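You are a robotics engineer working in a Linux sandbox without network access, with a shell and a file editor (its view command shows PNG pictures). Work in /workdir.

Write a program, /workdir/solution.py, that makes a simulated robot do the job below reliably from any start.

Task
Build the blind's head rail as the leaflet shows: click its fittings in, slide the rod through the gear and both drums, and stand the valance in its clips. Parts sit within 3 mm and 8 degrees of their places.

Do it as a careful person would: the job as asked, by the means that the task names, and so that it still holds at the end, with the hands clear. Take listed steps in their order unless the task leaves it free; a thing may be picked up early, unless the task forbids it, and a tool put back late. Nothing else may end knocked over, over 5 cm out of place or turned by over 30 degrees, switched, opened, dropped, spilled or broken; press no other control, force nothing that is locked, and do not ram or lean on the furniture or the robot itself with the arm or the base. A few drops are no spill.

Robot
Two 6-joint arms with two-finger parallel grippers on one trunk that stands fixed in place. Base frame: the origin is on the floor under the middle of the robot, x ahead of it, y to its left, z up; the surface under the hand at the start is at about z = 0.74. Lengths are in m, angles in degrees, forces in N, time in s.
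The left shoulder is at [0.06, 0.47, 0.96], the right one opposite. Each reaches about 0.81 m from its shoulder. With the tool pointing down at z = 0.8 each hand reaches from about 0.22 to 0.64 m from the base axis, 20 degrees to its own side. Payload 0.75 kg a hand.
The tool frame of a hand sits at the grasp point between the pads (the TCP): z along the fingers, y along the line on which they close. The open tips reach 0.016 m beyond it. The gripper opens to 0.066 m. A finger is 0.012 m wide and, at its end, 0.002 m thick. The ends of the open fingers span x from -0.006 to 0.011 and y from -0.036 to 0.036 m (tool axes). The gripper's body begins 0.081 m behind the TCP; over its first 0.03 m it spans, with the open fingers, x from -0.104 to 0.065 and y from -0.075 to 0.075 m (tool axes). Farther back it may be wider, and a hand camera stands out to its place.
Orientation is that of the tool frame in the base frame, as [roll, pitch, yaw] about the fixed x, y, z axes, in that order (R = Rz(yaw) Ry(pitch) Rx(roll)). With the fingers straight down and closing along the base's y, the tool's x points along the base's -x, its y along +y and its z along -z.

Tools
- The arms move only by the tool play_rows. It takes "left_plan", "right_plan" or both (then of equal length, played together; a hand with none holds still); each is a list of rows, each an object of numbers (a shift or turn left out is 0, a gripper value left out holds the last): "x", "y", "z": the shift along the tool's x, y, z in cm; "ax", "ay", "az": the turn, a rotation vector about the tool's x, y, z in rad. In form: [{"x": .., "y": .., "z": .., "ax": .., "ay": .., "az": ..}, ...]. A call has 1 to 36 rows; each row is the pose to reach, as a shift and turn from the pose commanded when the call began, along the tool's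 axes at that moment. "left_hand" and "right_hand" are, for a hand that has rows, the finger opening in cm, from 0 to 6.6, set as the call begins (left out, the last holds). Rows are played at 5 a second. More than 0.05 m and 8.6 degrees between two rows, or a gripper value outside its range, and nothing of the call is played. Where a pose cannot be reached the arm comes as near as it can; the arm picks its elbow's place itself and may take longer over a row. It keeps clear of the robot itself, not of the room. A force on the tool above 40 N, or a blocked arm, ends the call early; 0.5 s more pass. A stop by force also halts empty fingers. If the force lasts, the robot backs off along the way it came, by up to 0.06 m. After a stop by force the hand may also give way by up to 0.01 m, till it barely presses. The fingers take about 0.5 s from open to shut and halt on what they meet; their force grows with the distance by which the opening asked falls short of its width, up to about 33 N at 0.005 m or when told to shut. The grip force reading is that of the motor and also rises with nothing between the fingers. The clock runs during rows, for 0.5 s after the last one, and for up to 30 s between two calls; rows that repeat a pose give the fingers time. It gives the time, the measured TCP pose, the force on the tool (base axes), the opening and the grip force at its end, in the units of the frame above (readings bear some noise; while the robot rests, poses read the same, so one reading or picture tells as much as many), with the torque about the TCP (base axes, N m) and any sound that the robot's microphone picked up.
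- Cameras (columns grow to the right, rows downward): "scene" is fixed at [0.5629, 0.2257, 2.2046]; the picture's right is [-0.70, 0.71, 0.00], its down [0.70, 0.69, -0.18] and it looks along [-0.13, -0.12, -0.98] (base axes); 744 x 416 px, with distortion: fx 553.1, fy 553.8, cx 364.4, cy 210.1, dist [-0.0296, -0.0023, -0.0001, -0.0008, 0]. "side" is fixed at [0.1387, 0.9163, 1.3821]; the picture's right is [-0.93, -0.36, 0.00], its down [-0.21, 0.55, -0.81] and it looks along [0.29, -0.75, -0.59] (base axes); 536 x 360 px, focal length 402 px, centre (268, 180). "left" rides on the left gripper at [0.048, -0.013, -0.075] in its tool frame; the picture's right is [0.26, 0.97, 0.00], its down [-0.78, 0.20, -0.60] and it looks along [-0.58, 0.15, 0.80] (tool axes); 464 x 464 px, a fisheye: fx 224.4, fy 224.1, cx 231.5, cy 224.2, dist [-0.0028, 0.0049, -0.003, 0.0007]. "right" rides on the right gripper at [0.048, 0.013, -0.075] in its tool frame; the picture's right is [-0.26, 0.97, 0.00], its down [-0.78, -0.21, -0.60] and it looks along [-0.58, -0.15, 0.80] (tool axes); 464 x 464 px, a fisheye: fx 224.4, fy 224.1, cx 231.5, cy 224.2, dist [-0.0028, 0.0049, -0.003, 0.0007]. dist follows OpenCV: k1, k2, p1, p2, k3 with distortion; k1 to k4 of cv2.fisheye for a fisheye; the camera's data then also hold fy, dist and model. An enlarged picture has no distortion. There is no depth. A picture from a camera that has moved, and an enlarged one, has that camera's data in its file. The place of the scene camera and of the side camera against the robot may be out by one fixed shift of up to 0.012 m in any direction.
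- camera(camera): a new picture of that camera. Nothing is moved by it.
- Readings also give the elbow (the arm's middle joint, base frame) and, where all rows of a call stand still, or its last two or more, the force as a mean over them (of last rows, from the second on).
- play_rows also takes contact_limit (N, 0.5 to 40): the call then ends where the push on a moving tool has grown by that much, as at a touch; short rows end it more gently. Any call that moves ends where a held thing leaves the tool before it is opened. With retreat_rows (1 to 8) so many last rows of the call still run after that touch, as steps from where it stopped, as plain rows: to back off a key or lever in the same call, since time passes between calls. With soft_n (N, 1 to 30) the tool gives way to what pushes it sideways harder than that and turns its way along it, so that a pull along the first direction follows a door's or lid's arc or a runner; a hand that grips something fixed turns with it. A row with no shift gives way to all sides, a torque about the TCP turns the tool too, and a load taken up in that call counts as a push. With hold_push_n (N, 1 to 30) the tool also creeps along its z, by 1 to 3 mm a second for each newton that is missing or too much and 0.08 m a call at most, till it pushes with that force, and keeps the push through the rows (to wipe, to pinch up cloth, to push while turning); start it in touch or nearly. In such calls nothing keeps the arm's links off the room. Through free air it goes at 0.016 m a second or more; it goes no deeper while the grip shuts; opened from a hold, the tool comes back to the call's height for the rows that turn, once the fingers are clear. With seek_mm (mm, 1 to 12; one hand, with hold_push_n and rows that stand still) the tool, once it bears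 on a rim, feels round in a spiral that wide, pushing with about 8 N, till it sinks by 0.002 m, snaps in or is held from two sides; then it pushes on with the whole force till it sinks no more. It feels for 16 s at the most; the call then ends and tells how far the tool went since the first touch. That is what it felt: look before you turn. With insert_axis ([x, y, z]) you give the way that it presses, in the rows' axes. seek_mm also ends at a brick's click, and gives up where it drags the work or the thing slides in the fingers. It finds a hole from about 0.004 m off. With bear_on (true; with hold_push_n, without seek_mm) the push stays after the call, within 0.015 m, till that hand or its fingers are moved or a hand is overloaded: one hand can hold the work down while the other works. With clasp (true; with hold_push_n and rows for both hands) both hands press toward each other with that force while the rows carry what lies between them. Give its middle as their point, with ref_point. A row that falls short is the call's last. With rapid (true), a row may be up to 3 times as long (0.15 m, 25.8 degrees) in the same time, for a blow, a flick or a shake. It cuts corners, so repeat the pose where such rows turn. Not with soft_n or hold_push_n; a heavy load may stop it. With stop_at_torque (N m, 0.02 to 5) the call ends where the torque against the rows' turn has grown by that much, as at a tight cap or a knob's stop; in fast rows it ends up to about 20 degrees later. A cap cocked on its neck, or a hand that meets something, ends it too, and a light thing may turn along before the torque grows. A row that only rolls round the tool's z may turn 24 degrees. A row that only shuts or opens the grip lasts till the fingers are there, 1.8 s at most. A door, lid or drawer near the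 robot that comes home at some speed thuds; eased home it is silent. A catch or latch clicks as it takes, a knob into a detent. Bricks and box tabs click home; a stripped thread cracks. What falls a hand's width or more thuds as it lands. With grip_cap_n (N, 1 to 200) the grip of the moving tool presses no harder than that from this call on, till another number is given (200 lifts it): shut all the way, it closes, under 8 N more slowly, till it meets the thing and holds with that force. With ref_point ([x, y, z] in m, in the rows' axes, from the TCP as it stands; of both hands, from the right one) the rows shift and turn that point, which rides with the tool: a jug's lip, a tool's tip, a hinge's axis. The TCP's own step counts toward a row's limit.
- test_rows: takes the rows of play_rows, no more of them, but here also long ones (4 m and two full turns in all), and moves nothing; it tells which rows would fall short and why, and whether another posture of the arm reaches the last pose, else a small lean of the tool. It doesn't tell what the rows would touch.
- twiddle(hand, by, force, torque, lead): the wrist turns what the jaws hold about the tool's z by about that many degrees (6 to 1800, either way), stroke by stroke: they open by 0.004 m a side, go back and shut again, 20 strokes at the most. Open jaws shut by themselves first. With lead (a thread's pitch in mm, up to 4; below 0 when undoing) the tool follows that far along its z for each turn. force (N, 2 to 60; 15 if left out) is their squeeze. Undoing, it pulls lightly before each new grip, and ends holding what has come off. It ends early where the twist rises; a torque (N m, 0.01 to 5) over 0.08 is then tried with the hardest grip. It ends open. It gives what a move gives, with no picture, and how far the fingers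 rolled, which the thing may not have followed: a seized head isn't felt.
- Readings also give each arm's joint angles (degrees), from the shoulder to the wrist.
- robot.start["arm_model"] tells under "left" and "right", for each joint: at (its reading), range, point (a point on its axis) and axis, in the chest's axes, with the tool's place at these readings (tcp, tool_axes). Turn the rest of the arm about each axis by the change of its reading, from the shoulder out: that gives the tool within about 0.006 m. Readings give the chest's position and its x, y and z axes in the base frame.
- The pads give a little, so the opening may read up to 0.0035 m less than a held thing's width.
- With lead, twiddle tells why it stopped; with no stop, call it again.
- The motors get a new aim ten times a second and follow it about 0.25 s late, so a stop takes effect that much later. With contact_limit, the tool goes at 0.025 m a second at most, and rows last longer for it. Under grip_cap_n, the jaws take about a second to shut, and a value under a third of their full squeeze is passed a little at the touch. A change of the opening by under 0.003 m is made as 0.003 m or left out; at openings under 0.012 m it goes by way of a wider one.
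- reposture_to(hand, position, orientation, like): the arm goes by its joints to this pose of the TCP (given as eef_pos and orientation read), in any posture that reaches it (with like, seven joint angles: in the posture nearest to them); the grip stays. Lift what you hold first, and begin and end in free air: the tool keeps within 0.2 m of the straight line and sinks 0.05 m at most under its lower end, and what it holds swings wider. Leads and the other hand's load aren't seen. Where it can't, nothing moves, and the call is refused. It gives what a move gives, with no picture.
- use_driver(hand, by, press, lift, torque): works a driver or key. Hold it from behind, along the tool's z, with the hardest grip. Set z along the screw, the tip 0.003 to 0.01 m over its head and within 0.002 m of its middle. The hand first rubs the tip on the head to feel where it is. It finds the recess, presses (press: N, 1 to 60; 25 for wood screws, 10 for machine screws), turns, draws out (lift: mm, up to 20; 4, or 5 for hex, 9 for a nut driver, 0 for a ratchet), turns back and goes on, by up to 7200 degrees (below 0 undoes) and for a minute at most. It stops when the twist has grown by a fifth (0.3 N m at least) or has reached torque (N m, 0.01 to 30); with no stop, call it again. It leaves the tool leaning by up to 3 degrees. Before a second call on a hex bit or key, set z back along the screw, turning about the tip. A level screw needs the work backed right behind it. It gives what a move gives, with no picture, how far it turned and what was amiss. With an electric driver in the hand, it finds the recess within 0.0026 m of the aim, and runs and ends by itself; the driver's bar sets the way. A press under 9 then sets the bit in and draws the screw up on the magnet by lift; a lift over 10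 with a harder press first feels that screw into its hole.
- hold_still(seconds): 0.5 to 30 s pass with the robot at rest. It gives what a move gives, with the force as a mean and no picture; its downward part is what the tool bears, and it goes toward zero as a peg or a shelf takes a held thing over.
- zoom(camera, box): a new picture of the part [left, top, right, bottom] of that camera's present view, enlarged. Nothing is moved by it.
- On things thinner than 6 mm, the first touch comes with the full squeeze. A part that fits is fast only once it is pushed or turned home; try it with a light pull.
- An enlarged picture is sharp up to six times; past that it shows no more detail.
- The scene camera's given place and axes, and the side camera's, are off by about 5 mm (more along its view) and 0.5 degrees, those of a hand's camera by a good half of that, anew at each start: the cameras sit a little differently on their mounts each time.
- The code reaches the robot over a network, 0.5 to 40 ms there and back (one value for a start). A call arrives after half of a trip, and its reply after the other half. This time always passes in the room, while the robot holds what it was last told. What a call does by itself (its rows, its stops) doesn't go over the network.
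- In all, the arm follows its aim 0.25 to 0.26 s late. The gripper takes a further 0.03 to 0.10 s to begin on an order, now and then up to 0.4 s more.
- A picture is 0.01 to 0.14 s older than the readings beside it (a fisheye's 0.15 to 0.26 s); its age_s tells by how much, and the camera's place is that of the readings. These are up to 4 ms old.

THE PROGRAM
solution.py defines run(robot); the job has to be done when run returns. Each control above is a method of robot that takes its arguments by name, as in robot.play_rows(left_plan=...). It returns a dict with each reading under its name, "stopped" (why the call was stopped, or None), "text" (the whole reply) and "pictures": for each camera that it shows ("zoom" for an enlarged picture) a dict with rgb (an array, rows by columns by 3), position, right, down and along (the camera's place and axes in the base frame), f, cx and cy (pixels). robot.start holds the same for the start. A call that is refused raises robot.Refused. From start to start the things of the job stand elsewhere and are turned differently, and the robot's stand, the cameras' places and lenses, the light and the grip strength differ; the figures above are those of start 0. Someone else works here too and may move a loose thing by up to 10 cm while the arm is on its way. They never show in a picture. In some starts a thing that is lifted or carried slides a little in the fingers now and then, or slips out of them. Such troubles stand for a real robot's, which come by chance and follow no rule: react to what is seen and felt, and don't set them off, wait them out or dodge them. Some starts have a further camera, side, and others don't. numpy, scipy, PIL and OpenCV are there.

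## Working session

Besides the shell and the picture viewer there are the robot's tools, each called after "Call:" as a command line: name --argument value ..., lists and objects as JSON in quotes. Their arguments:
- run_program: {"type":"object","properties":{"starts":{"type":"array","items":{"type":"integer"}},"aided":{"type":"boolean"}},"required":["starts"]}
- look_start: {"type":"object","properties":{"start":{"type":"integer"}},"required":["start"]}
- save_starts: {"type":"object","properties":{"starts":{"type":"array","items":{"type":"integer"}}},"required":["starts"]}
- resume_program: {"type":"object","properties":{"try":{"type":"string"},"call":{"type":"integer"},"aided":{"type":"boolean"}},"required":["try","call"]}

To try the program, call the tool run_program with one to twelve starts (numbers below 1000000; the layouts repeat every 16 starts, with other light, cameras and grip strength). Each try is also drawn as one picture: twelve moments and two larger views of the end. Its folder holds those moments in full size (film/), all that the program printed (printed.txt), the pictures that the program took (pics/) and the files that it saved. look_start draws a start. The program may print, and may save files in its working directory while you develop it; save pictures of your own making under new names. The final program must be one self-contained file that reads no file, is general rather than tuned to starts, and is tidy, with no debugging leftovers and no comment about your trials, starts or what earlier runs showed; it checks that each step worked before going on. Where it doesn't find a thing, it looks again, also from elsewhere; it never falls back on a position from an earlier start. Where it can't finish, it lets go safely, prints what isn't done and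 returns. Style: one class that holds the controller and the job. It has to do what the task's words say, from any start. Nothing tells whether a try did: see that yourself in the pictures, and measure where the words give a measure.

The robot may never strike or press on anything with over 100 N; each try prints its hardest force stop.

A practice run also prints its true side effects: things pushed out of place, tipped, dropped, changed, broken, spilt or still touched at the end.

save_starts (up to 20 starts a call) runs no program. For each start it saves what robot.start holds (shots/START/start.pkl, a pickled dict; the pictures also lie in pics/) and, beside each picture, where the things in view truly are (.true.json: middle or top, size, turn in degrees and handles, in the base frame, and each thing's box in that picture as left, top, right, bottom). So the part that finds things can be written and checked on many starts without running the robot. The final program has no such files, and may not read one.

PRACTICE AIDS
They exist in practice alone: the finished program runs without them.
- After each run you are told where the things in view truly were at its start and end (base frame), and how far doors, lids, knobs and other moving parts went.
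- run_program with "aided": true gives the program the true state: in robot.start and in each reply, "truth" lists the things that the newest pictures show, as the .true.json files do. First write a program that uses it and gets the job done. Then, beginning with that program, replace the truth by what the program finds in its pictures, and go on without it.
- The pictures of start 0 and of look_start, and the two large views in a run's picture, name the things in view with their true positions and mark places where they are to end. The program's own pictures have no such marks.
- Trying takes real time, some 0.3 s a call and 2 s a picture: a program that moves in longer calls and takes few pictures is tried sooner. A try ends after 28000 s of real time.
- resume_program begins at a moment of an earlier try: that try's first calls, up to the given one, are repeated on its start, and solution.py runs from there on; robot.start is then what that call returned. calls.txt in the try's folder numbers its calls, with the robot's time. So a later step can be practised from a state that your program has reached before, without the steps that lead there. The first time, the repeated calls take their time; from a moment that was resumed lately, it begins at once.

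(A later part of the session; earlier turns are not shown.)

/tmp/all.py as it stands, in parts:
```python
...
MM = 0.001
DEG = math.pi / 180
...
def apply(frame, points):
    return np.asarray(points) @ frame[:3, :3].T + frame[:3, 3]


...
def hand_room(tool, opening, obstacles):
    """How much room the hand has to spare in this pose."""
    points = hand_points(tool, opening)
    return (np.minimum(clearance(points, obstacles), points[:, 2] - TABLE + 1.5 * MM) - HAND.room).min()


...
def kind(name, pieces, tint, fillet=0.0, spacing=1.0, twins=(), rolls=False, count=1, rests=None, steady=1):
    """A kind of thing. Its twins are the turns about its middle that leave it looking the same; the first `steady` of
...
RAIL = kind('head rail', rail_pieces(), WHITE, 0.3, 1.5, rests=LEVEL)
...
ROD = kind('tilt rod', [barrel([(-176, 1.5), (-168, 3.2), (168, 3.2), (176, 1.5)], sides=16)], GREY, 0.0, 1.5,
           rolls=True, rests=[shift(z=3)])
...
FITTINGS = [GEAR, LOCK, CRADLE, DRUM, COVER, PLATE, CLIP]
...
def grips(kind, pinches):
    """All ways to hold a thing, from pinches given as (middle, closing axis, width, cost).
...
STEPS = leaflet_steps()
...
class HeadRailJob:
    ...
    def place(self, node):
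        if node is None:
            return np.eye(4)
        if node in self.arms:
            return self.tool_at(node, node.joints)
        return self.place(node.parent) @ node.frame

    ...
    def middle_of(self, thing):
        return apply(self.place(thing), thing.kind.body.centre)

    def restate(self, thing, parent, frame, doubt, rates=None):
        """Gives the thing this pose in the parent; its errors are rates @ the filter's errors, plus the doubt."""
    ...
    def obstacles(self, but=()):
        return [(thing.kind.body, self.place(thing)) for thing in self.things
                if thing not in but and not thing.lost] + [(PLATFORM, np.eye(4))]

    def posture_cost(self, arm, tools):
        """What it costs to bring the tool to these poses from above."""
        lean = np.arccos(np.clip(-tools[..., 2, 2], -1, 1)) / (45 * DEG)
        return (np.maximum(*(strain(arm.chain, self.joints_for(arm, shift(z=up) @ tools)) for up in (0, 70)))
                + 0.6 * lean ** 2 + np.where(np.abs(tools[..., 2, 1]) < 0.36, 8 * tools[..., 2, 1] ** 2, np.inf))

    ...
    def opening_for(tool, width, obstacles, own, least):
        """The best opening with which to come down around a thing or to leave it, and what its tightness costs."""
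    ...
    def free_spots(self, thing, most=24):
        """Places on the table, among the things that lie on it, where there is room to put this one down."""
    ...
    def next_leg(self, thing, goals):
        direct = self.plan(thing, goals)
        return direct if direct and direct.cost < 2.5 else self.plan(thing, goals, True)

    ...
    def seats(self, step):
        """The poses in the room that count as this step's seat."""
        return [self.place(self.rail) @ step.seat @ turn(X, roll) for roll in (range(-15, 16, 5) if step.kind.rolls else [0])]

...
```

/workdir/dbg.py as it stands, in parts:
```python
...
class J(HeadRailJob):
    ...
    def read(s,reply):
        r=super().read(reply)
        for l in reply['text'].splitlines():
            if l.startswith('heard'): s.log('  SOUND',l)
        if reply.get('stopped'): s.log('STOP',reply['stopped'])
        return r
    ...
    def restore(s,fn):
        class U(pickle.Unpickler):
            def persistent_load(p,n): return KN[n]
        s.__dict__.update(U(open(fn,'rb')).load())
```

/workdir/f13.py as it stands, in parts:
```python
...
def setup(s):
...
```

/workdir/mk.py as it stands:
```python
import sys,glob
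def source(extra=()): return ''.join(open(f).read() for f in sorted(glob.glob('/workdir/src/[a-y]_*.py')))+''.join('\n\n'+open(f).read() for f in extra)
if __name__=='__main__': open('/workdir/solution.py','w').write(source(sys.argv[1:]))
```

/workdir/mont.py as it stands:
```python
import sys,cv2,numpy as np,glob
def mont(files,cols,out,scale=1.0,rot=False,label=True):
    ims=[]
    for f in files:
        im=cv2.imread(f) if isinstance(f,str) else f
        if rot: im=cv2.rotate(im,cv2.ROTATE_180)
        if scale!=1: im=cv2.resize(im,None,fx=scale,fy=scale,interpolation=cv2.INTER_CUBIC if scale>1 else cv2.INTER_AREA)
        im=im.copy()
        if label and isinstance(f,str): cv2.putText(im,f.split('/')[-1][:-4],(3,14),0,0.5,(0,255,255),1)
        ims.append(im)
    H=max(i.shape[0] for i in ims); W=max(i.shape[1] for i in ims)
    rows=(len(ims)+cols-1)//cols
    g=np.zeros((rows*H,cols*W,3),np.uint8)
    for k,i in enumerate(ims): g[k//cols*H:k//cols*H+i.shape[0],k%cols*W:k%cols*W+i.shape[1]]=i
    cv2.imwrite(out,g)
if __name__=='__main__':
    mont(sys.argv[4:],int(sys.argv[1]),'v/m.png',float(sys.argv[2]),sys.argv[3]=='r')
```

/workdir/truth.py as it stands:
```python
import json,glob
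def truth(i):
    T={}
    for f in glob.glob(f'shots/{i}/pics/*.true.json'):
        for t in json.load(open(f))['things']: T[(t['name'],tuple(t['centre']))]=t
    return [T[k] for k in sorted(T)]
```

View /workdir/v/m.png

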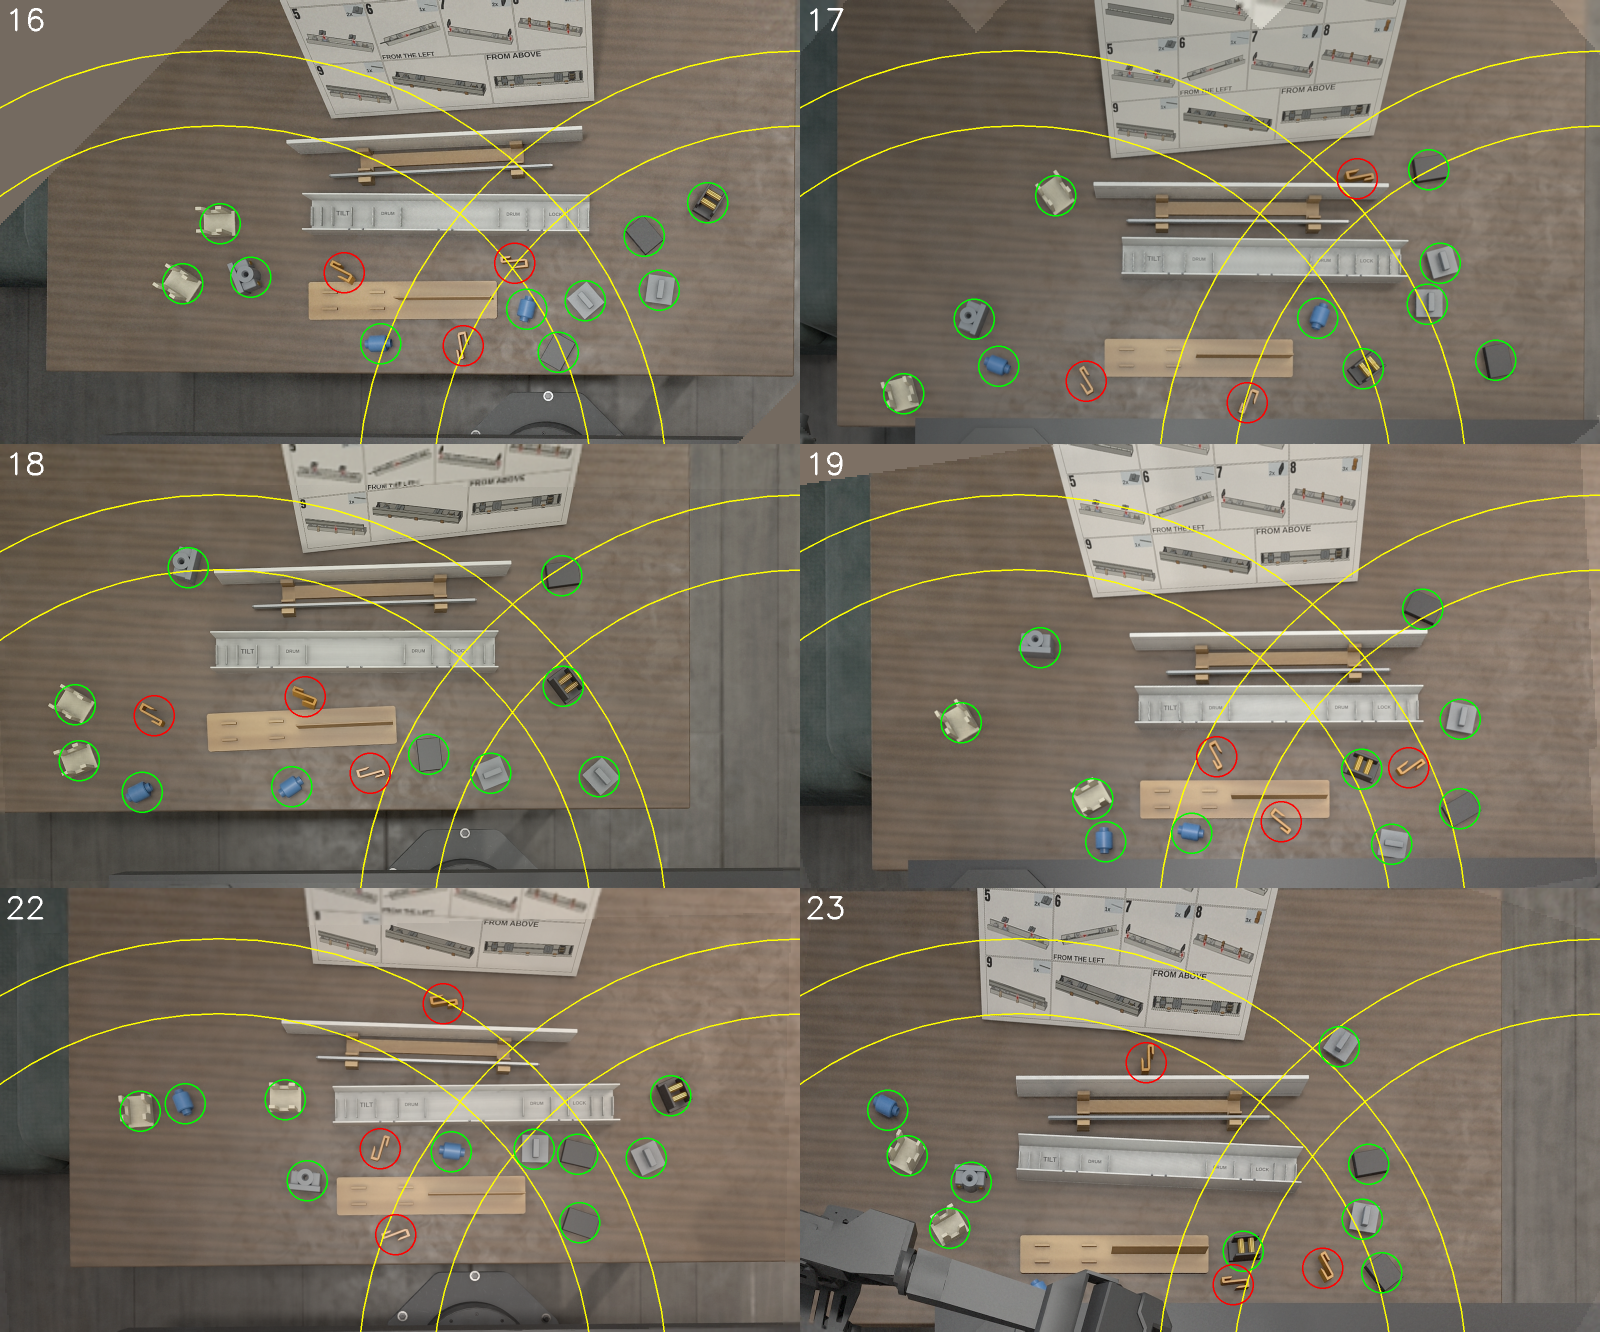

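```bash
cd /workdir && cat dev.py | head -30; cat > g1.py <<'E'
from f13 import *
def desc(j,t,p):
    if p is None: return 'NONE'
    T=j.place(t)@p.grip; U=p.frame@p.grip
    return f"{p.arm.name[0]}{p.legs}:{p.cost:.1f}(w{p.width/MM:.0f},{np.arccos(-T[2,2])/DEG:.0f}>{np.arccos(-U[2,2])/DEG:.0f})"
def diag(j,t,frames,least):
    k=t.kind; ob=j.obstacles([t]); out=[]
    for arm in j.arms:
        n=0; ok=[]
        for F in frames:
            c=j.posture_cost(arm,F@k.grips.tools)
            for g in np.flatnonzero(np.isfinite(c)):
                if hand_room(F@k.grips.tools[g],k.grips.widths[g],[])<MM: continue
                n+=1
                if np.isfinite(j.opening_for(F@k.grips.tools[g],k.grips.widths[g],ob,(k.body,F),least)[0]): ok.append((round(k.grips.widths[g]/MM),round(np.arccos(-(F@k.grips.tools[g])[2,2])/DEG)))
        out.append(f'{arm.name[0]} reach{n} free{len(ok)} {sorted(set(ok))[:5]}')
    return ' | '.join(out)
def make(s):
    L,j,pic=setup(s); j.rail=[t for t in j.things if t.kind is RAIL][0]
    for t in j.things: t.step=None
    j.table_marks=np.vstack([apply(j.place(t),t.kind.body.corners) for t in j.things]); return j
if __name__=='__main__':
  for s in map(int,sys.argv[1:]):
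    j=make(s); txt=[]; t0=time.time(); extra=[]
    for st in STEPS:
        c=[t for t in j.things if t.kind is st.kind and t.step is None]
        if not c: continue
        if st.kind is ROD: t=c[0]
        else:
            ways=[(t,j.next_leg(t,j.seats(st))) for t in c]; t,p=min(ways,key=lambda w:w[1].cost if w[1] else 99)
            txt.append(st.kind.name.split()[-1][:3]+' '+desc(j,t,p))
            if p is None:
                extra.append(f'   {st.name}: goal {diag(j,t,j.seats(st),3*MM)}  spots {len(j.free_spots(t))}')
                for u in c: extra.append(f'       from {j.middle_of(u)[:2]/MM} {diag(j,u,[j.place(u)],5*MM)}')
        j.restate(t,j.rail,st.seat,np.ones(6)); t.step=st
    print(s,round(time.time()-t0),' '.join(txt),flush=True); print('\n'.join(extra),flush=True)
E
(python3 g1.py 16 17 18 19 20 21 22 23 > /tmp/a.txt 2>&1 &) ; python3 g1.py 24 25 26 27 28 29 30 31 > /tmp/b.txt 2>&1; sleep 20; cat /tmp/a.txt /tmp/b.txt
```

```text
import os
os.environ.setdefault('OMP_NUM_THREADS','1'); os.environ.setdefault('OPENBLAS_NUM_THREADS','1')
import glob,json,pickle,sys,time
import mk
open('/tmp/all.py','w').write(mk.source())
exec(compile(mk.source(),'/tmp/all.py','exec'))
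from mont import mont
from truth import truth
np.set_printoptions(precision=2,suppress=True,linewidth=200)
def load(f):
    p=json.load(open(f[:-4]+'.json')); p={k:(np.array(v) if isinstance(v,list) else v) for k,v in p.items()}; p['rgb']=cv2.imread(f)[...,::-1].copy(); p['file']=f; return p
def overlay(pic,items,count=None,scale=2,gamma=0.75,crop=None,fit=None):
    im=(255*(pic['rgb'][...,::-1]/255.)**gamma).astype(np.uint8); im=cv2.resize(im,None,fx=scale,fy=scale,interpolation=cv2.INTER_CUBIC)
    cols=[(0,255,0),(0,0,255),(255,0,255),(0,255,255),(255,255,0)]; allp=[]
    for k in range(count or len(items)):
        e=edge_samples(pic,items,k,2.5,1500)
        px=(project(pic,apply(items[k][1],e.points))+0.5)*scale-0.5; allp.append(px)
        for u,v in px: cv2.circle(im,(int(u*16),int(v*16)),8,cols[k%5],-1,cv2.LINE_AA,4)
    if crop and len(allp[0]):
        c=(allp[0].min(0)+allp[0].max(0))/2; im=cv2.getRectSubPix(im,(crop,crop),(float(round(c[0])),float(round(c[1]))))
    return im
def spread6(t,r): return np.diag([t*MM]*3+[r*DEG]*3)
16 27 gea l2:3.0(w46,30>60) loc r1:0.7(w32,15>15) cra l1:0.1(w40,0>0) cra NONE dru l1:0.9(w26,8>8) dru r2:6.7(w26,8>7) cov r2:2.2(w10,0>0) cov r1:2.9(w29,30>30) pla r2:4.6(w51,30>60) pla r3:4.8(w51,0>0) cli l2:5.4(w9,0>0) cli NONE cli l2:4.3(w9,8>15) val NONE
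   the right drum cradle: goal l reach24 free0 [] | r reach24 free0 []  spots 17
       from [405.95 527.48] l reach203 free203 [(40, 0), (40, 7), (40, 8), (40, 15), (40, 22)] | r reach0 free0 []
   the middle valance clip: goal l reach63 free42 [(9, 0), (9, 7), (9, 8), (9, 15), (9, 23)] | r reach0 free0 []  spots 24
       from [438.85  -3.68] l reach55 free47 [(9, 7), (9, 15), (9, 22), (9, 30), (9, 37)] | r reach48 free31 [(9, 15), (9, 23), (9, 30), (13, 8), (13, 15)]
       from [423.69 268.93] l reach90 free44 [(9, 1), (9, 7), (9, 8), (9, 14), (9, 16)] | r reach0 free0 []
   the valance: goal l reach90 free75 [(6, 0), (6, 7), (6, 8), (6, 15), (6, 22)] | r reach11 free6 [(6, 30), (6, 37), (6, 45)]  spots 0
       from [624.74 112.68] l reach0 free0 [] | r reach0 free0 []
17 24 gea l2:2.6(w46,45>45) loc r1:3.0(w32,50>53) cra l1:0.0(w40,0>0) cra l2:2.7(w40,7>8) dru l1:1.0(w26,7>8) dru r1:1.7(w26,8>8) cov r2:2.2(w10,0>0) cov r1:0.9(w10,7>8) pla r2:4.0(w51,30>60) pla r3:5.1(w51,15>15) cli l1:1.3(w9,44>38) cli l2:4.9(w13,15>15) cli NONE val l1:0.7(w6,15>15)
   the right valance clip: goal l reach40 free20 [(9, 15), (9, 22), (9, 30), (9, 37), (9, 45)] | r reach66 free56 [(9, 0), (9, 7), (9, 8), (9, 15), (9, 23)]  spots 24
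       from [573.77 -71.41] l reach0 free0 [] | r reach8 free0 []
18 19 gea NONE loc r2:2.9(w32,15>15) cra l1:-0.0(w40,0>0) cra l1:0.4(w40,8>8) dru l1:0.9(w26,8>8) dru l1:1.3(w26,7>8) cov l1:0.5(w29,0>0) cov r2:2.7(w10,0>0) pla l3:4.8(w51,0>0) pla NONE cli l1:2.7(w9,45>45) cli l1:3.0(w9,53>37) cli NONE val l1:2.2(w6,22>23)
   the tilt gear: goal l reach45 free14 [(26, 0), (26, 7), (26, 8), (26, 15), (26, 22)] | r reach0 free0 []  spots 22
       from [662.05 519.08] l reach0 free0 [] | r reach0 free0 []
   the right end plate: goal l reach83 free12 [(11, 23), (11, 30), (11, 38), (11, 45), (11, 53)] | r reach0 free0 []  spots 24
       from [649.54 -78.42] l reach0 free0 [] | r reach0 free0 []
   the right valance clip: goal l reach63 free42 [(9, 0), (9, 7), (9, 8), (9, 15), (9, 23)] | r reach0 free0 []  spots 24
       from [455.34 331.42] l reach108 free54 [(9, 8), (9, 10), (9, 12), (9, 16), (9, 18)] | r reach0 free0 []
19 17 gea l3:4.1(w46,0>0) loc r1:0.0(w32,8>8) cra l1:0.0(w40,0>0) cra l2:2.3(w40,15>15) dru l1:0.9(w26,2>0) dru l2:3.0(w26,15>15) cov r2:2.4(w10,0>0) cov r1:0.7(w29,8>8) pla r3:5.1(w51,0>0) pla r2:4.7(w51,30>60) cli l2:4.6(w9,8>8) cli r1:1.8(w9,52>38) cli NONE val l1:1.2(w6,23>22)
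   the right valance clip: goal l reach33 free14 [(9, 22), (9, 30), (9, 37), (9, 45)] | r reach74 free63 [(9, 0), (9, 7), (9, 8), (9, 15), (9, 22)]  spots 24
       from [255.57  50.38] l reach112 free0 [] | r reach73 free0 []
20 18 gea l2:2.8(w46,45>45) loc r1:3.3(w32,38>37) cra l1:0.0(w40,0>0) cra l1:2.3(w40,22>22) dru l1:0.9(w26,6>0) dru l1:2.8(w26,15>15) cov l1:1.3(w10,15>15) cov r2:3.5(w10,0>0) pla r2:3.7(w51,30>60) pla r3:5.5(w51,0>0) cli l2:4.5(w9,7>8) cli NONE cli l2:4.9(w9,5>7) val l1:2.3(w6,22>22)
   the middle valance clip: goal l reach74 free52 [(9, 0), (9, 7), (9, 8), (9, 15), (9, 22)] | r reach0 free0 []  spots 24
       from [287.55 372.5 ] l reach111 free86 [(9, 0), (9, 7), (9, 8), (9, 15), (9, 22)] | r reach0 free0 []
       from [333.54 320.52] l reach50 free39 [(9, 5), (9, 7), (9, 11), (9, 14), (9, 21)] | r reach0 free0 []
21 31 gea l3:4.3(w46,7>8) loc r2:1.7(w32,8>7) cra l1:-0.0(w40,0>0) cra l1:0.2(w40,0>0) dru l1:0.9(w26,8>7) dru l1:1.1(w26,7>7) cov l1:0.6(w10,15>15) cov r2:2.2(w10,0>0) pla r2:3.5(w51,30>60) pla r3:5.1(w51,8>7) cli r2:4.3(w9,0>0) cli l2:3.7(w9,7>8) cli r2:4.3(w9,0>0) val l1:0.2(w6,7>8)

22 15 gea l2:2.9(w46,30>60) loc r1:0.4(w32,15>15) cra l1:0.3(w40,7>7) cra l2:6.7(w40,45>45) dru l1:1.0(w26,8>7) dru l2:6.7(w26,7>8) cov l1:2.6(w29,22>22) cov r1:1.8(w10,15>15) pla r2:4.9(w51,37>52) pla r3:4.8(w51,7>7) cli NONE cli NONE cli l2:5.6(w13,15>15) val NONE
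   the left valance clip: goal l reach83 free75 [(9, 0), (9, 7), (9, 8), (9, 15), (9, 22)] | r reach0 free0 []  spots 24
       from [305.5  187.19] l reach99 free82 [(9, 0), (9, 7), (9, 8), (9, 15), (9, 23)] | r reach0 free0 []
       from [674.69 110.98] l reach0 free0 [] | r reach0 free0 []
       from [443.17 211.81] l reach96 free36 [(9, 0), (9, 8), (9, 15), (9, 23), (9, 38)] | r reach0 free0 []
   the middle valance clip: goal l reach54 free33 [(9, 0), (9, 7), (9, 15), (9, 22), (9, 30)] | r reach2 free0 []  spots 24
       from [674.69 110.98] l reach0 free0 [] | r reach0 free0 []
       from [443.17 211.81] l reach96 free32 [(9, 0), (9, 8), (9, 15), (9, 23), (9, 38)] | r reach0 free0 []
   the valance: goal l reach80 free65 [(6, 0), (6, 7), (6, 8), (6, 15), (6, 22)] | r reach25 free16 [(6, 15), (6, 23), (6, 30), (6, 38), (6, 45)]  spots 0
       from [621.61 135.11] l reach0 free0 [] | r reach0 free0 []
23 17 gea l3:4.1(w46,0>0) loc l1:0.0(w32,8>7) cra l1:-0.0(w40,0>0) cra l1:0.2(w40,0>0) dru l1:0.8(w26,0>0) cov l1:1.6(w29,15>15) cov r2:5.5(w29,45>45) pla r2:3.4(w51,30>60) pla r3:4.9(w51,7>7) cli r2:4.2(w9,0>0) cli l2:3.4(w9,0>0) cli l2:4.4(w9,15>15) val l1:-0.0(w6,0>0)

24 28 gea l2:2.7(w46,38>52) loc r1:0.3(w32,7>8) cra l1:-0.0(w40,0>0) cra l1:1.3(w40,15>15) dru l1:0.8(w26,0>0) dru l1:1.6(w26,15>15) cov r2:2.3(w10,0>0) cov r1:2.2(w10,22>23) pla r2:4.0(w51,38>52) pla r3:4.7(w51,7>7) cli l1:1.9(w9,56>30) cli NONE cli l2:5.5(w13,0>0) val l1:1.2(w6,22>22)
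   the middle valance clip: goal l reach77 free54 [(9, 0), (9, 7), (9, 8), (9, 15), (9, 22)] | r reach15 free0 []  spots 24
       from [367.49 198.2 ] l reach120 free41 [(9, 4), (9, 8), (9, 9), (9, 15), (9, 16)] | r reach0 free0 []
       from [242.99 199.79] l reach121 free16 [(9, 0), (13, 0), (42, 0), (42, 7), (42, 15)] | r reach5 free0 []
25 24 gea l2:2.7(w46,38>52) loc r1:0.2(w32,8>7) cra l1:-0.0(w40,0>0) cra l1:1.4(w40,8>7) dru l1:0.8(w26,0>0) dru l1:1.7(w26,8>7) cov l1:0.5(w10,0>0) cov r1:1.4(w10,15>15) pla r2:4.6(w51,38>52) pla r3:4.9(w51,8>7) cli r2:4.4(w9,0>0) cli r2:4.2(w9,0>0) cli l2:5.2(w13,11>15) val l1:0.4(w6,8>7)

26 18 gea l3:4.2(w46,0>0) loc l2:3.2(w32,22>23) cra l1:0.4(w40,8>7) cra l2:5.2(w40,15>15) dru l1:1.1(w26,7>8) dru l2:7.6(w26,0>0) cov r2:3.0(w10,0>0) cov r1:4.8(w29,38>37) pla r3:5.2(w51,7>8) pla r3:4.9(w51,0>0) cli NONE cli NONE cli NONE val NONE
   the left valance clip: goal l reach83 free75 [(9, 0), (9, 7), (9, 8), (9, 15), (9, 22)] | r reach0 free0 []  spots 24
       from [329.57 233.29] l reach113 free87 [(9, 1), (9, 7), (9, 8), (9, 14), (9, 16)] | r reach0 free0 []
       from [320.58 189.01] l reach60 free36 [(9, 0), (9, 7), (9, 8), (9, 15), (9, 22)] | r reach0 free0 []
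       from [690.92 205.13] l reach0 free0 [] | r reach0 free0 []
   the middle valance clip: goal l reach51 free30 [(9, 8), (9, 15), (9, 23), (9, 30), (9, 38)] | r reach0 free0 []  spots 24
       from [320.58 189.01] l reach60 free43 [(9, 0), (9, 7), (9, 8), (9, 15), (9, 22)] | r reach0 free0 []
       from [690.92 205.13] l reach0 free0 [] | r reach0 free0 []
   the right valance clip: goal l reach0 free0 [] | r reach48 free38 [(9, 7), (9, 15), (9, 22), (9, 30), (9, 37)]  spots 24
       from [690.92 205.13] l reach0 free0 [] | r reach0 free0 []
   the valance: goal l reach73 free58 [(6, 0), (6, 7), (6, 8), (6, 15), (6, 23)] | r reach11 free6 [(6, 30), (6, 37), (6, 45)]  spots 0
       from [639.27 120.88] l reach0 free0 [] | r reach0 free0 []
27 14 gea l2:2.9(w46,37>52) loc r1:0.5(w32,15>15) cra l1:0.4(w40,7>8) cra NONE dru l1:1.1(w26,8>8) dru NONE cov l1:1.3(w10,15>15) cov r1:2.0(w10,23>23) pla l2:4.1(w51,30>60) pla r2:4.1(w51,45>45) cli NONE cli NONE cli l2:5.3(w13,23>23) val NONE
   the right drum cradle: goal l reach0 free0 [] | r reach61 free9 [(40, 30), (40, 38), (40, 45), (40, 53)]  spots 24
       from [413.41 560.58] l reach107 free107 [(40, 0), (40, 7), (40, 8), (40, 15), (40, 22)] | r reach0 free0 []
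   the right ladder drum: goal l reach2 free0 [] | r reach113 free14 [(40, 23), (40, 25), (40, 28), (40, 30), (40, 43)]  spots 24
       from [453.78  88.17] l reach34 free29 [(26, 0), (26, 7), (26, 8), (26, 15), (26, 23)] | r reach0 free0 []
   the left valance clip: goal l reach81 free73 [(9, 0), (9, 7), (9, 8), (9, 15), (9, 22)] | r reach0 free0 []  spots 24
       from [ 396.34 -160.82] l reach0 free0 [] | r reach119 free109 [(9, 0), (9, 7), (9, 8), (9, 15), (9, 22)]
       from [316.36  32.72] l reach52 free39 [(9, 0), (9, 7), (9, 8), (9, 15), (9, 23)] | r reach70 free53 [(9, 0), (9, 7), (9, 15), (9, 22), (9, 30)]
       from [459.09 258.07] l reach109 free44 [(9, 0), (9, 8), (9, 15), (9, 23), (9, 30)] | r reach0 free0 []
   the middle valance clip: goal l reach51 free30 [(9, 8), (9, 15), (9, 23), (9, 30), (9, 38)] | r reach0 free0 []  spots 24
       from [316.36  32.72] l reach52 free39 [(9, 0), (9, 7), (9, 8), (9, 15), (9, 23)] | r reach70 free53 [(9, 0), (9, 7), (9, 15), (9, 22), (9, 30)]
       from [459.09 258.07] l reach109 free44 [(9, 0), (9, 8), (9, 15), (9, 23), (9, 30)] | r reach0 free0 []
   the valance: goal l reach71 free56 [(6, 0), (6, 7), (6, 8), (6, 15), (6, 23)] | r reach16 free10 [(6, 22), (6, 30), (6, 37), (6, 45)]  spots 0
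       from [645.23 117.34] l reach0 free0 [] | r reach0 free0 []
28 21 gea l2:3.1(w46,45>45) loc NONE cra l1:-0.0(w40,0>0) cra l1:0.8(w40,8>7) dru l1:0.8(w26,0>0) dru l1:1.6(w26,3>15) cov l1:1.4(w29,15>15) cov r2:3.1(w10,0>0) pla r3:5.0(w51,7>8) pla r3:6.0(w51,15>15) cli l1:2.9(w9,45>45) cli NONE cli r2:3.5(w9,0>0) val l1:0.7(w6,15>15)
   the cord lock: goal l reach25 free3 [(32, 30), (32, 37), (32, 52)] | r reach33 free7 [(32, 15), (32, 22), (32, 30), (32, 37), (32, 52)]  spots 15
       from [305.57  14.78] l reach65 free49 [(32, 0), (32, 7), (32, 8), (32, 15), (32, 22)] | r reach53 free40 [(32, 0), (32, 7), (32, 8), (32, 15), (32, 23)]
   the middle valance clip: goal l reach83 free60 [(9, 0), (9, 7), (9, 8), (9, 15), (9, 22)] | r reach0 free0 []  spots 24
       from [383.11  72.76] l reach100 free56 [(9, 3), (9, 7), (9, 8), (9, 15), (9, 16)] | r reach6 free0 []
       from [ 307.85 -152.56] l reach4 free4 [(42, 30), (42, 37)] | r reach128 free85 [(9, 0), (9, 7), (9, 8), (9, 15), (9, 22)]
29 29 gea l2:3.0(w46,45>45) loc r2:2.8(w32,15>15) cra l1:0.1(w40,0>0) cra l1:0.6(w40,0>0) dru l1:0.8(w26,0>0) dru r2:3.3(w26,0>0) cov l1:0.3(w10,7>8) cov r2:2.9(w10,0>0) pla l3:5.0(w51,7>7) pla r3:5.7(w51,0>0) cli l1:2.6(w9,45>45) cli l2:4.2(w9,0>0) cli l2:5.1(w13,8>8) val l1:1.5(w6,22>23)

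30 21 gea l2:2.6(w46,45>45) loc r2:2.3(w32,23>23) cra l1:-0.0(w40,0>0) cra l1:1.9(w40,8>8) dru l1:0.8(w26,0>0) dru l1:3.7(w40,15>20) cov r2:2.1(w10,0>0) cov r1:1.4(w10,15>15) pla r2:4.2(w51,37>52) pla r3:4.6(w51,0>0) cli l2:4.2(w9,8>8) cli r1:2.8(w9,53>38) cli l2:4.7(w13,22>23) val l1:1.1(w6,15>15)

31 23 gea l3:4.6(w46,0>0) cra l1:-0.0(w40,0>0) cra l1:0.8(w40,7>8) dru l1:0.9(w26,0>0) dru l1:3.6(w40,15>20) cov r2:2.1(w10,0>0) cov r1:1.4(w10,15>15) pla r2:3.8(w51,37>52) pla r3:4.6(w51,0>0) cli l1:3.5(w9,45>45) cli l2:4.9(w9,15>15) cli l2:4.3(w9,7>7) val l1:0.1(w6,7>7)
```

```bash
cd /workdir && for s in 40 41; do echo == $s; grep -E "PICK|PUT|INSERT|in hand|SHIFT|CHECKP|TROUBLE" runs/023_start$s/log.txt | sed -n '/CHECKPOINT s8/,$p' | cut -c1-150; done; python3 -c "
from f13 import *
L,j,pic=setup(16); c=j.arms[0].chain; print(c.upper,c.fore,c.hand,c.kink/DEG,c.low/DEG,c.high/DEG)
for k in FITTINGS: print(k.name,len(k.grips.tools),[np.round(r[2,:3],2) for r in k.rests])"
```

```text
== 40
 847.0 c444 CHECKPOINT s8 rail [460.6  97.3 740.2]
 847.0 c444 PICK plat right w51 o66 legs2 cost4.3 [ 274.5 -299.7  745.5] z [-5.9  1.6 -7.9]
 874.9 c453   in hand [-2.4 -0.3  3.4  0.7  3.1 -0.4]
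 874.9 c453 PUT plat [290. -70. 740.]
 893.3 c461 PICK plat left w11 o27 legs1 cost1.2 [290.  -70.  758.3] z [ 1.3  0.2 -9.9]
 922.3 c471   in hand [ 0.2  0.1  0.1 -0.5 -0.3 -0.2]
 922.3 c471 INSERT plat release14 z [-1.4 -0.1 -9.9]
 938.2 c479   SHIFT rail  [ 2.8 -1.3 -0.   0.   0.   0. ]
 948.1 c486 CHECKPOINT s9 rail [462.8  96.4 740.2]
 948.1 c486 PICK plat right w51 o66 legs3 cost4.7 [392.  -71.2 745.5] z [ 1.3  0.1 -9.9]
 986.5 c495   SHIFT plat held [-1.5 -0.4  1.8  0.2 -2.4  0. ]
 986.5 c495   in hand [-3.3 -0.5  4.2  0.9 -5.9  0.2]
 986.5 c495 PUT plat [ 290.8 -104.1  745.5]
1001.8 c497   SHIFT plat held [ 0.6 -0.  -0.3 -0.3  2.7 -0.1]
1010.0 c501 PICK plat right w51 o66 legs2 cost3.2 [ 300.  -120.   745.5] z [-2.5  4.3 -8.7]
1030.3 c510   in hand [-0.9 -0.4  1.1  0.1  0.2 -0.1]
1030.3 c510 PUT plat [ 300. -120.  740.]
1048.5 c517 PICK plat right w11 o27 legs1 cost0.1 [ 300.  -120.   758.3] z [-1.1 -0.7 -9.9]
1055.4 c519 TROUBLE the end plate is not where it was
    def recover(s): s.log('TROUBLE',sys.exc_info()[1] or s.last); super().recover()
== 41
 628.3 c315 CHECKPOINT s8 rail [415.4 109.  740.2]
 628.3 c315 PICK plat right w51 o66 legs2 cost4.3 [ 449.7 -315.5  745.5] z [-5.6  2.4 -7.9]
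 658.3 c324   SHIFT plat held [ 0.2 -0.5 -0.3  0.4  2.   0.2]
 658.3 c324   in hand [-1.2 -0.5  1.9  0.5  2.   0.2]
 658.3 c324 PUT plat [290. -40. 740.]
 677.3 c333 PICK plat left w11 o27 legs1 cost0.7 [290.  -40.  758.3] z [ 1.3  0.2 -9.9]
 709.7 c346   in hand [ 0.1  0.1 -0.1 -0.4 -0.2 -0.1]
 709.7 c346 INSERT plat release14 z [-1.3 -0.1 -9.9]
 728.6 c357   SHIFT rail  [ 2.  -0.5  0.   0.  -0.   1. ]
 743.5 c368 CHECKPOINT s9 rail [415.9 108.9 740.2]
 743.5 c368 PICK plat right w51 o66 legs3 cost4.7 [ 494.  -136.   745.5] z [ 1.3  0.2 -9.9]
 779.1 c377   in hand [-0.5 -0.   0.1 -0.4 -1.  -0.7]
 779.1 c377 PUT plat [ 424.1 -211.8  745.5]
 795.4 c380   SHIFT plat held [-0.4 -0.2  2.4  0.1  0.1  0.5]
 803.6 c384 PICK plat right w51 o66 legs2 cost3.1 [ 410.  -200.   745.5] z [ 3.8 -3.2 -8.7]
 824.2 c393   in hand [-0.6 -0.3  1.4  0.1  4.4 -0.2]
 824.2 c393 PUT plat [ 424.1 -211.8  745.5]
 845.6 c402 PICK plat right w51 o66 legs2 cost3.1 [ 410.  -200.   745.5] z [ 3.8 -3.2 -8.7]
 859.8 c412   in hand [-1.2 -0.3  1.1 -0.1  4.7  0.2]
 859.8 c412 PUT plat [ 424.1 -211.8  745.5]
 881.8 c421 PICK plat right w51 o66 legs2 cost3.1 [ 410.  -200.   745.5] z [ 3.8 -3.2 -8.7]
 896.5 c431   in hand [-0.9 -0.2  1.3  0.1  5.   0.1]
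 896.5 c431 PUT plat [ 424.1 -211.8  745.5]
 919.4 c440 PICK plat right w51 o66 legs2 cost3.1 [ 410.  -200.   745.5] z [ 3.8 -3.2 -8.7]
 931.8 c448   in hand [-0.4 -0.3  1.6  0.2  2.5 -0.2]
 931.8 c448 PUT plat [ 410. -250.  740.]
 949.9 c457 INSERT plat release27 z [-0.  0. 10.]
 955.8 c459 TROUBLE the right arm was stopped: stopped in row 23 (right hand): the force on the tool passed its limit at 40 N (the readings are from a
    def recover(s): s.log('TROUBLE',sys.exc_info()[1] or s.last); super().recover()
0.30582264468152126 0.2999766824271513 0.19974368575752274 11.22915576745829 [-175. -104.    2. -175. -105. -175.] [175.  70. 178. 175. 126. 175.]
tilt gear 244 [array([-1., -0., -0.]), array([0., 0., 1.]), array([ 0.  , -0.99, -0.11]), array([-0.  , -0.22, -0.98])]
cord lock 288 [array([0., 0., 1.]), array([-0., -0., -1.]), array([-1.,  0.,  0.]), array([ 0.  , -0.98, -0.21])]
drum cradle 604 [array([0., 0., 1.]), array([ 0.,  0., -1.]), array([-1., -0., -0.]), array([ 0.  , -0.99, -0.15])]
ladder drum 192 [array([0., 0., 1.]), array([-1.,  0.,  0.])]
drum cover 272 [array([0., 0., 1.]), array([-0., -0., -1.]), array([ 0.53,  0.  , -0.85])]
end plate 974 [array([-1.,  0.,  0.]), array([0., 0., 1.]), array([-0.,  1., -0.])]
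valance clip 390 [array([-1., -0., -0.]), array([ 1., -0., -0.]), array([ 0.  , -0.96,  0.28]), array([ 0.  ,  0.89, -0.47]), array([ 0.,  1., -0.])]
```

```bash
cd /workdir && cat > rawlib.py <<'E'
from dev import *
exec(open('/workdir/dbg.py').read())
class Dummy: t=0; n=0
class Q(J):
    save_pics=False
    def log(s,*a):
        if getattr(s,'verbose',0): print(*a)
def raw(run,n):
    j=Q.__new__(Q); j.robot=Dummy(); j.restore(f'runs/{run}/raw/{n:04d}.pkl'); p,node=j.shot
    p=dict(p,rgb=cv2.imread(f'runs/{run}/raw/{n:04d}.png')[...,::-1].copy()); return j,p,node
def ck(run,name):
    j=Q.__new__(Q); j.robot=Dummy(); j.restore(f'runs/{run}/ck_{name}.pkl'); return j
E
tail -n 8 runs/023_start40/log.txt | cut -c1-200 | head -3; grep -n -B3 "TROUBLE the" runs/023_start4[045]/log.txt runs/023_start37/log.txt | cut -c1-220; for s in 40 44 45 37; do ls runs/023_start$s/raw | tail -4 | tr '\n' ' '; done; du -sh runs
```

```text
    self.glide(arm, self.raised(arm, self.place(arm)), 9 * MM)
    ~~~~~~~~~~^^^^^^^^^^^^^^^^^^^^^^^^^^^^^^^^^^^^^^^^^^^^^^^^
  File "solution.py", line 1037, in glide
runs/023_start40/log.txt-366-1045.8 c516   fingers 66.0 -> 65.8
runs/023_start40/log.txt-367-1048.5 c517 PICK plat right w11 o27 legs1 cost0.1 [ 300.  -120.   758.3] z [-1.1 -0.7 -9.9]
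runs/023_start40/log.txt-368-1055.4 c519   look120 plat28[0. 0. 0.]
runs/023_start40/log.txt:369:1055.4 c519 TROUBLE the end plate is not where it was
--
runs/023_start44/log.txt-120- 393.7 c194   look42 drum23[ 0.4 -0.2  0. ] rail61[ 0.4 -0.2  0.1] crad39 gear23 rest47
runs/023_start44/log.txt-121- 393.7 c194   seated False [-99.8  -0.   23.8] [0. 0. 0.]
runs/023_start44/log.txt-122- 399.5 c196   look43 drum29[-0.3 -0.  -0.3] rail53[-0.4 -0.  -0.4] rod75 rest55 boar57
runs/023_start44/log.txt:123: 399.5 c196 TROUBLE the left ladder drum is not in its place
--
runs/023_start45/log.txt-284- 800.9 c394   fingers 66.0 -> 65.9
runs/023_start45/log.txt-285- 803.4 c395 PICK plat left w11 o27 legs1 cost0.3 [480.  500.  758.3] z [ -0.   0. -10.]
runs/023_start45/log.txt-286- 808.8 c397   look95 plat27[ 0.3 -0.2 -0.5] rail42[ 0.6 -0.1 -0.5]
runs/023_start45/log.txt:287: 808.8 c397 TROUBLE the end plate is not where it was
--
runs/023_start37/log.txt-183- 563.0 c280   look62 cove38[ 0.  0. -0.] rail58[ 0.3 -0.3 -0.1] gear28 boar71
runs/023_start37/log.txt-184- 568.9 c284   sink 4 [-0.   0.6 12.5] -> [-1.   1.1  7.4  0.1  0.2 -0.3] 0.87
runs/023_start37/log.txt-185- 568.9 c284   offset [-1.1 -2.2  6.4] [-0.2  0.1 -0.3]
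runs/023_start37/log.txt:186: 568.9 c284 TROUBLE the drum cover does not go in
0513.pkl 0513.png 0519.pkl 0519.png 0194.pkl 0194.png 0196.pkl 0196.png 0391.pkl 0391.png 0397.pkl 0397.png 0274.pkl 0274.png 0280.pkl 0280.png 2.0G	runs
```

```bash
cd /workdir && python3 -c "
from mont import mont
mont(['runs/023_start40/ov/120.jpg','runs/023_start45/ov/095.jpg','runs/023_start44/ov/043.jpg','runs/023_start37/ov/055.jpg','runs/023_start37/ov/056.jpg','runs/023_start37/ov/058.jpg'],3,'v/m.png',0.62)"; sed -n 150,183p runs/023_start37/log.txt | cut -c1-170
```

```text
 499.5 c235   look52 drum45[-0.   0.1 -0.1] rail64[-1.2  1.2  0.2] crad30 boar45 lock30
 506.4 c239   sink 4 [-0.7  0.9 27.7] -> [-0.2  1.2  1.1 -0.1  0.2 -0.1] 0.95
 506.4 c239   offset [-1.2 -0.2  0.1] [-0.2 -0.1 -0.1]
 507.5 c240   fingers 29.5 -> 29.2
 510.0 c242   look53 drum34[0.  0.5 0.9] rail71[ 0.4 -0.8 -0.1] crad43 boar36 lock35
 510.0 c242   seated True [98.6 -0.1 24.6] [-0.  -0.1  0.2]
 510.0 c242   offset [-1.2 -0.1  0.8] [-0.  -0.1  0.2]
 510.0 c242 CHECKPOINT s5 rail [411.2 261.7 740.2]
 510.0 c242 PICK cove left w10 o16 legs1 cost0.7 [209.  225.  749.9] z [-2.5  0.8 -9.7]
 516.5 c244   look54 cove65[ 1.1 -0.1 -0.1] boar74[ 0.7 -0.1 -0. ]
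 523.7 c249   sink 4 [-2.3  2.7  9.6] -> [ 0.3  0.3 -1.   0.4 -0.5  0.1] 0.87
 525.0 c250   fingers 0.0 -> 8.8
 527.9 c252   look55 cove48[ 0.4  0.  -0.7]
 527.9 c252   in hand [-0.3  0.1 -0.2 -0.2 -0.4 -0. ]
 527.9 c252 INSERT cove release26 z [-2.6 -0.  -9.6]
 531.9 c254   SHIFT cove held [ 3.8 -0.2  0.8  0.1  3.3 -0.1]
 531.9 c254   look56 rail61[-0.7 -0.   0.1] cove53[-0.  -0.1  0. ] boar54 gear29 clip59
 534.3 c256   SHIFT cove held [ 6.  -0.   1.   0.2  1.6  0.1]
 534.3 c256   look57 cove43[ 0.2 -0.  -0. ] rail55[-0.8  0.6 -0.4] boar68 gear29
 538.0 c258   sink 2 [-5.4  0.1 12. ] -> [-0.3 -0.2  7.3  0.1  0.3  0.1] 0.87
 538.0 c258   offset [ 0.2 -0.3  6.4] [-0.3  0.1  0.1]
 539.3 c260   look58 cove42[ 0.3 -0.   0.1] rail60[ 0.2  0.  -0. ] gear28 boar72
 542.8 c262   sink 2 [-1.1  0.1 12. ] -> [ 0.1  0.1  7.6  0.2 -0.1 -0.3] 0.87
 542.8 c262   offset [-0.1  0.2  6.6] [ 0.1  0.2 -0.3]
 544.1 c264   look59 cove41[ 0.3 -0.   0.1] rail58[ 0.6  0.1 -0.1] gear24 boar72
 548.6 c267   sink 3 [-0.7  0.2 11.7] -> [ 0.5 -0.   7.5 -0.3 -0.1 -0.2] 0.87
 548.6 c267   offset [1.2 0.5 6.5] [ 0.1 -0.3 -0.2]
 549.9 c269   look60 cove41[-0.3  0.   0.1] rail58[-0.   0.2 -0.1] gear26 boar73
 554.7 c272   sink 3 [-1.  -0.8 12.6] -> [ 0.1 -0.2  7.8 -0.1  0.1 -0.1] 0.87
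 554.7 c272   offset [-1.   0.1  6.8] [-0.1 -0.1 -0.1]
 556.0 c274   look61 cove37[-0.6  0.   0. ] rail61[ 0.2 -0.1 -0.1] gear25 boar71 crad84
 561.7 c278   sink 4 [-0.   0.4 11.5] -> [ 0.8  0.3  7.4 -0.5 -0.  -0.2] 0.87
 561.7 c278   offset [-0.3  2.   6.4] [ 0.  -0.5 -0.2]
 563.0 c280   look62 cove38[ 0.  0. -0.] rail58[ 0.3 -0.3 -0.1] gear28 boar71
```

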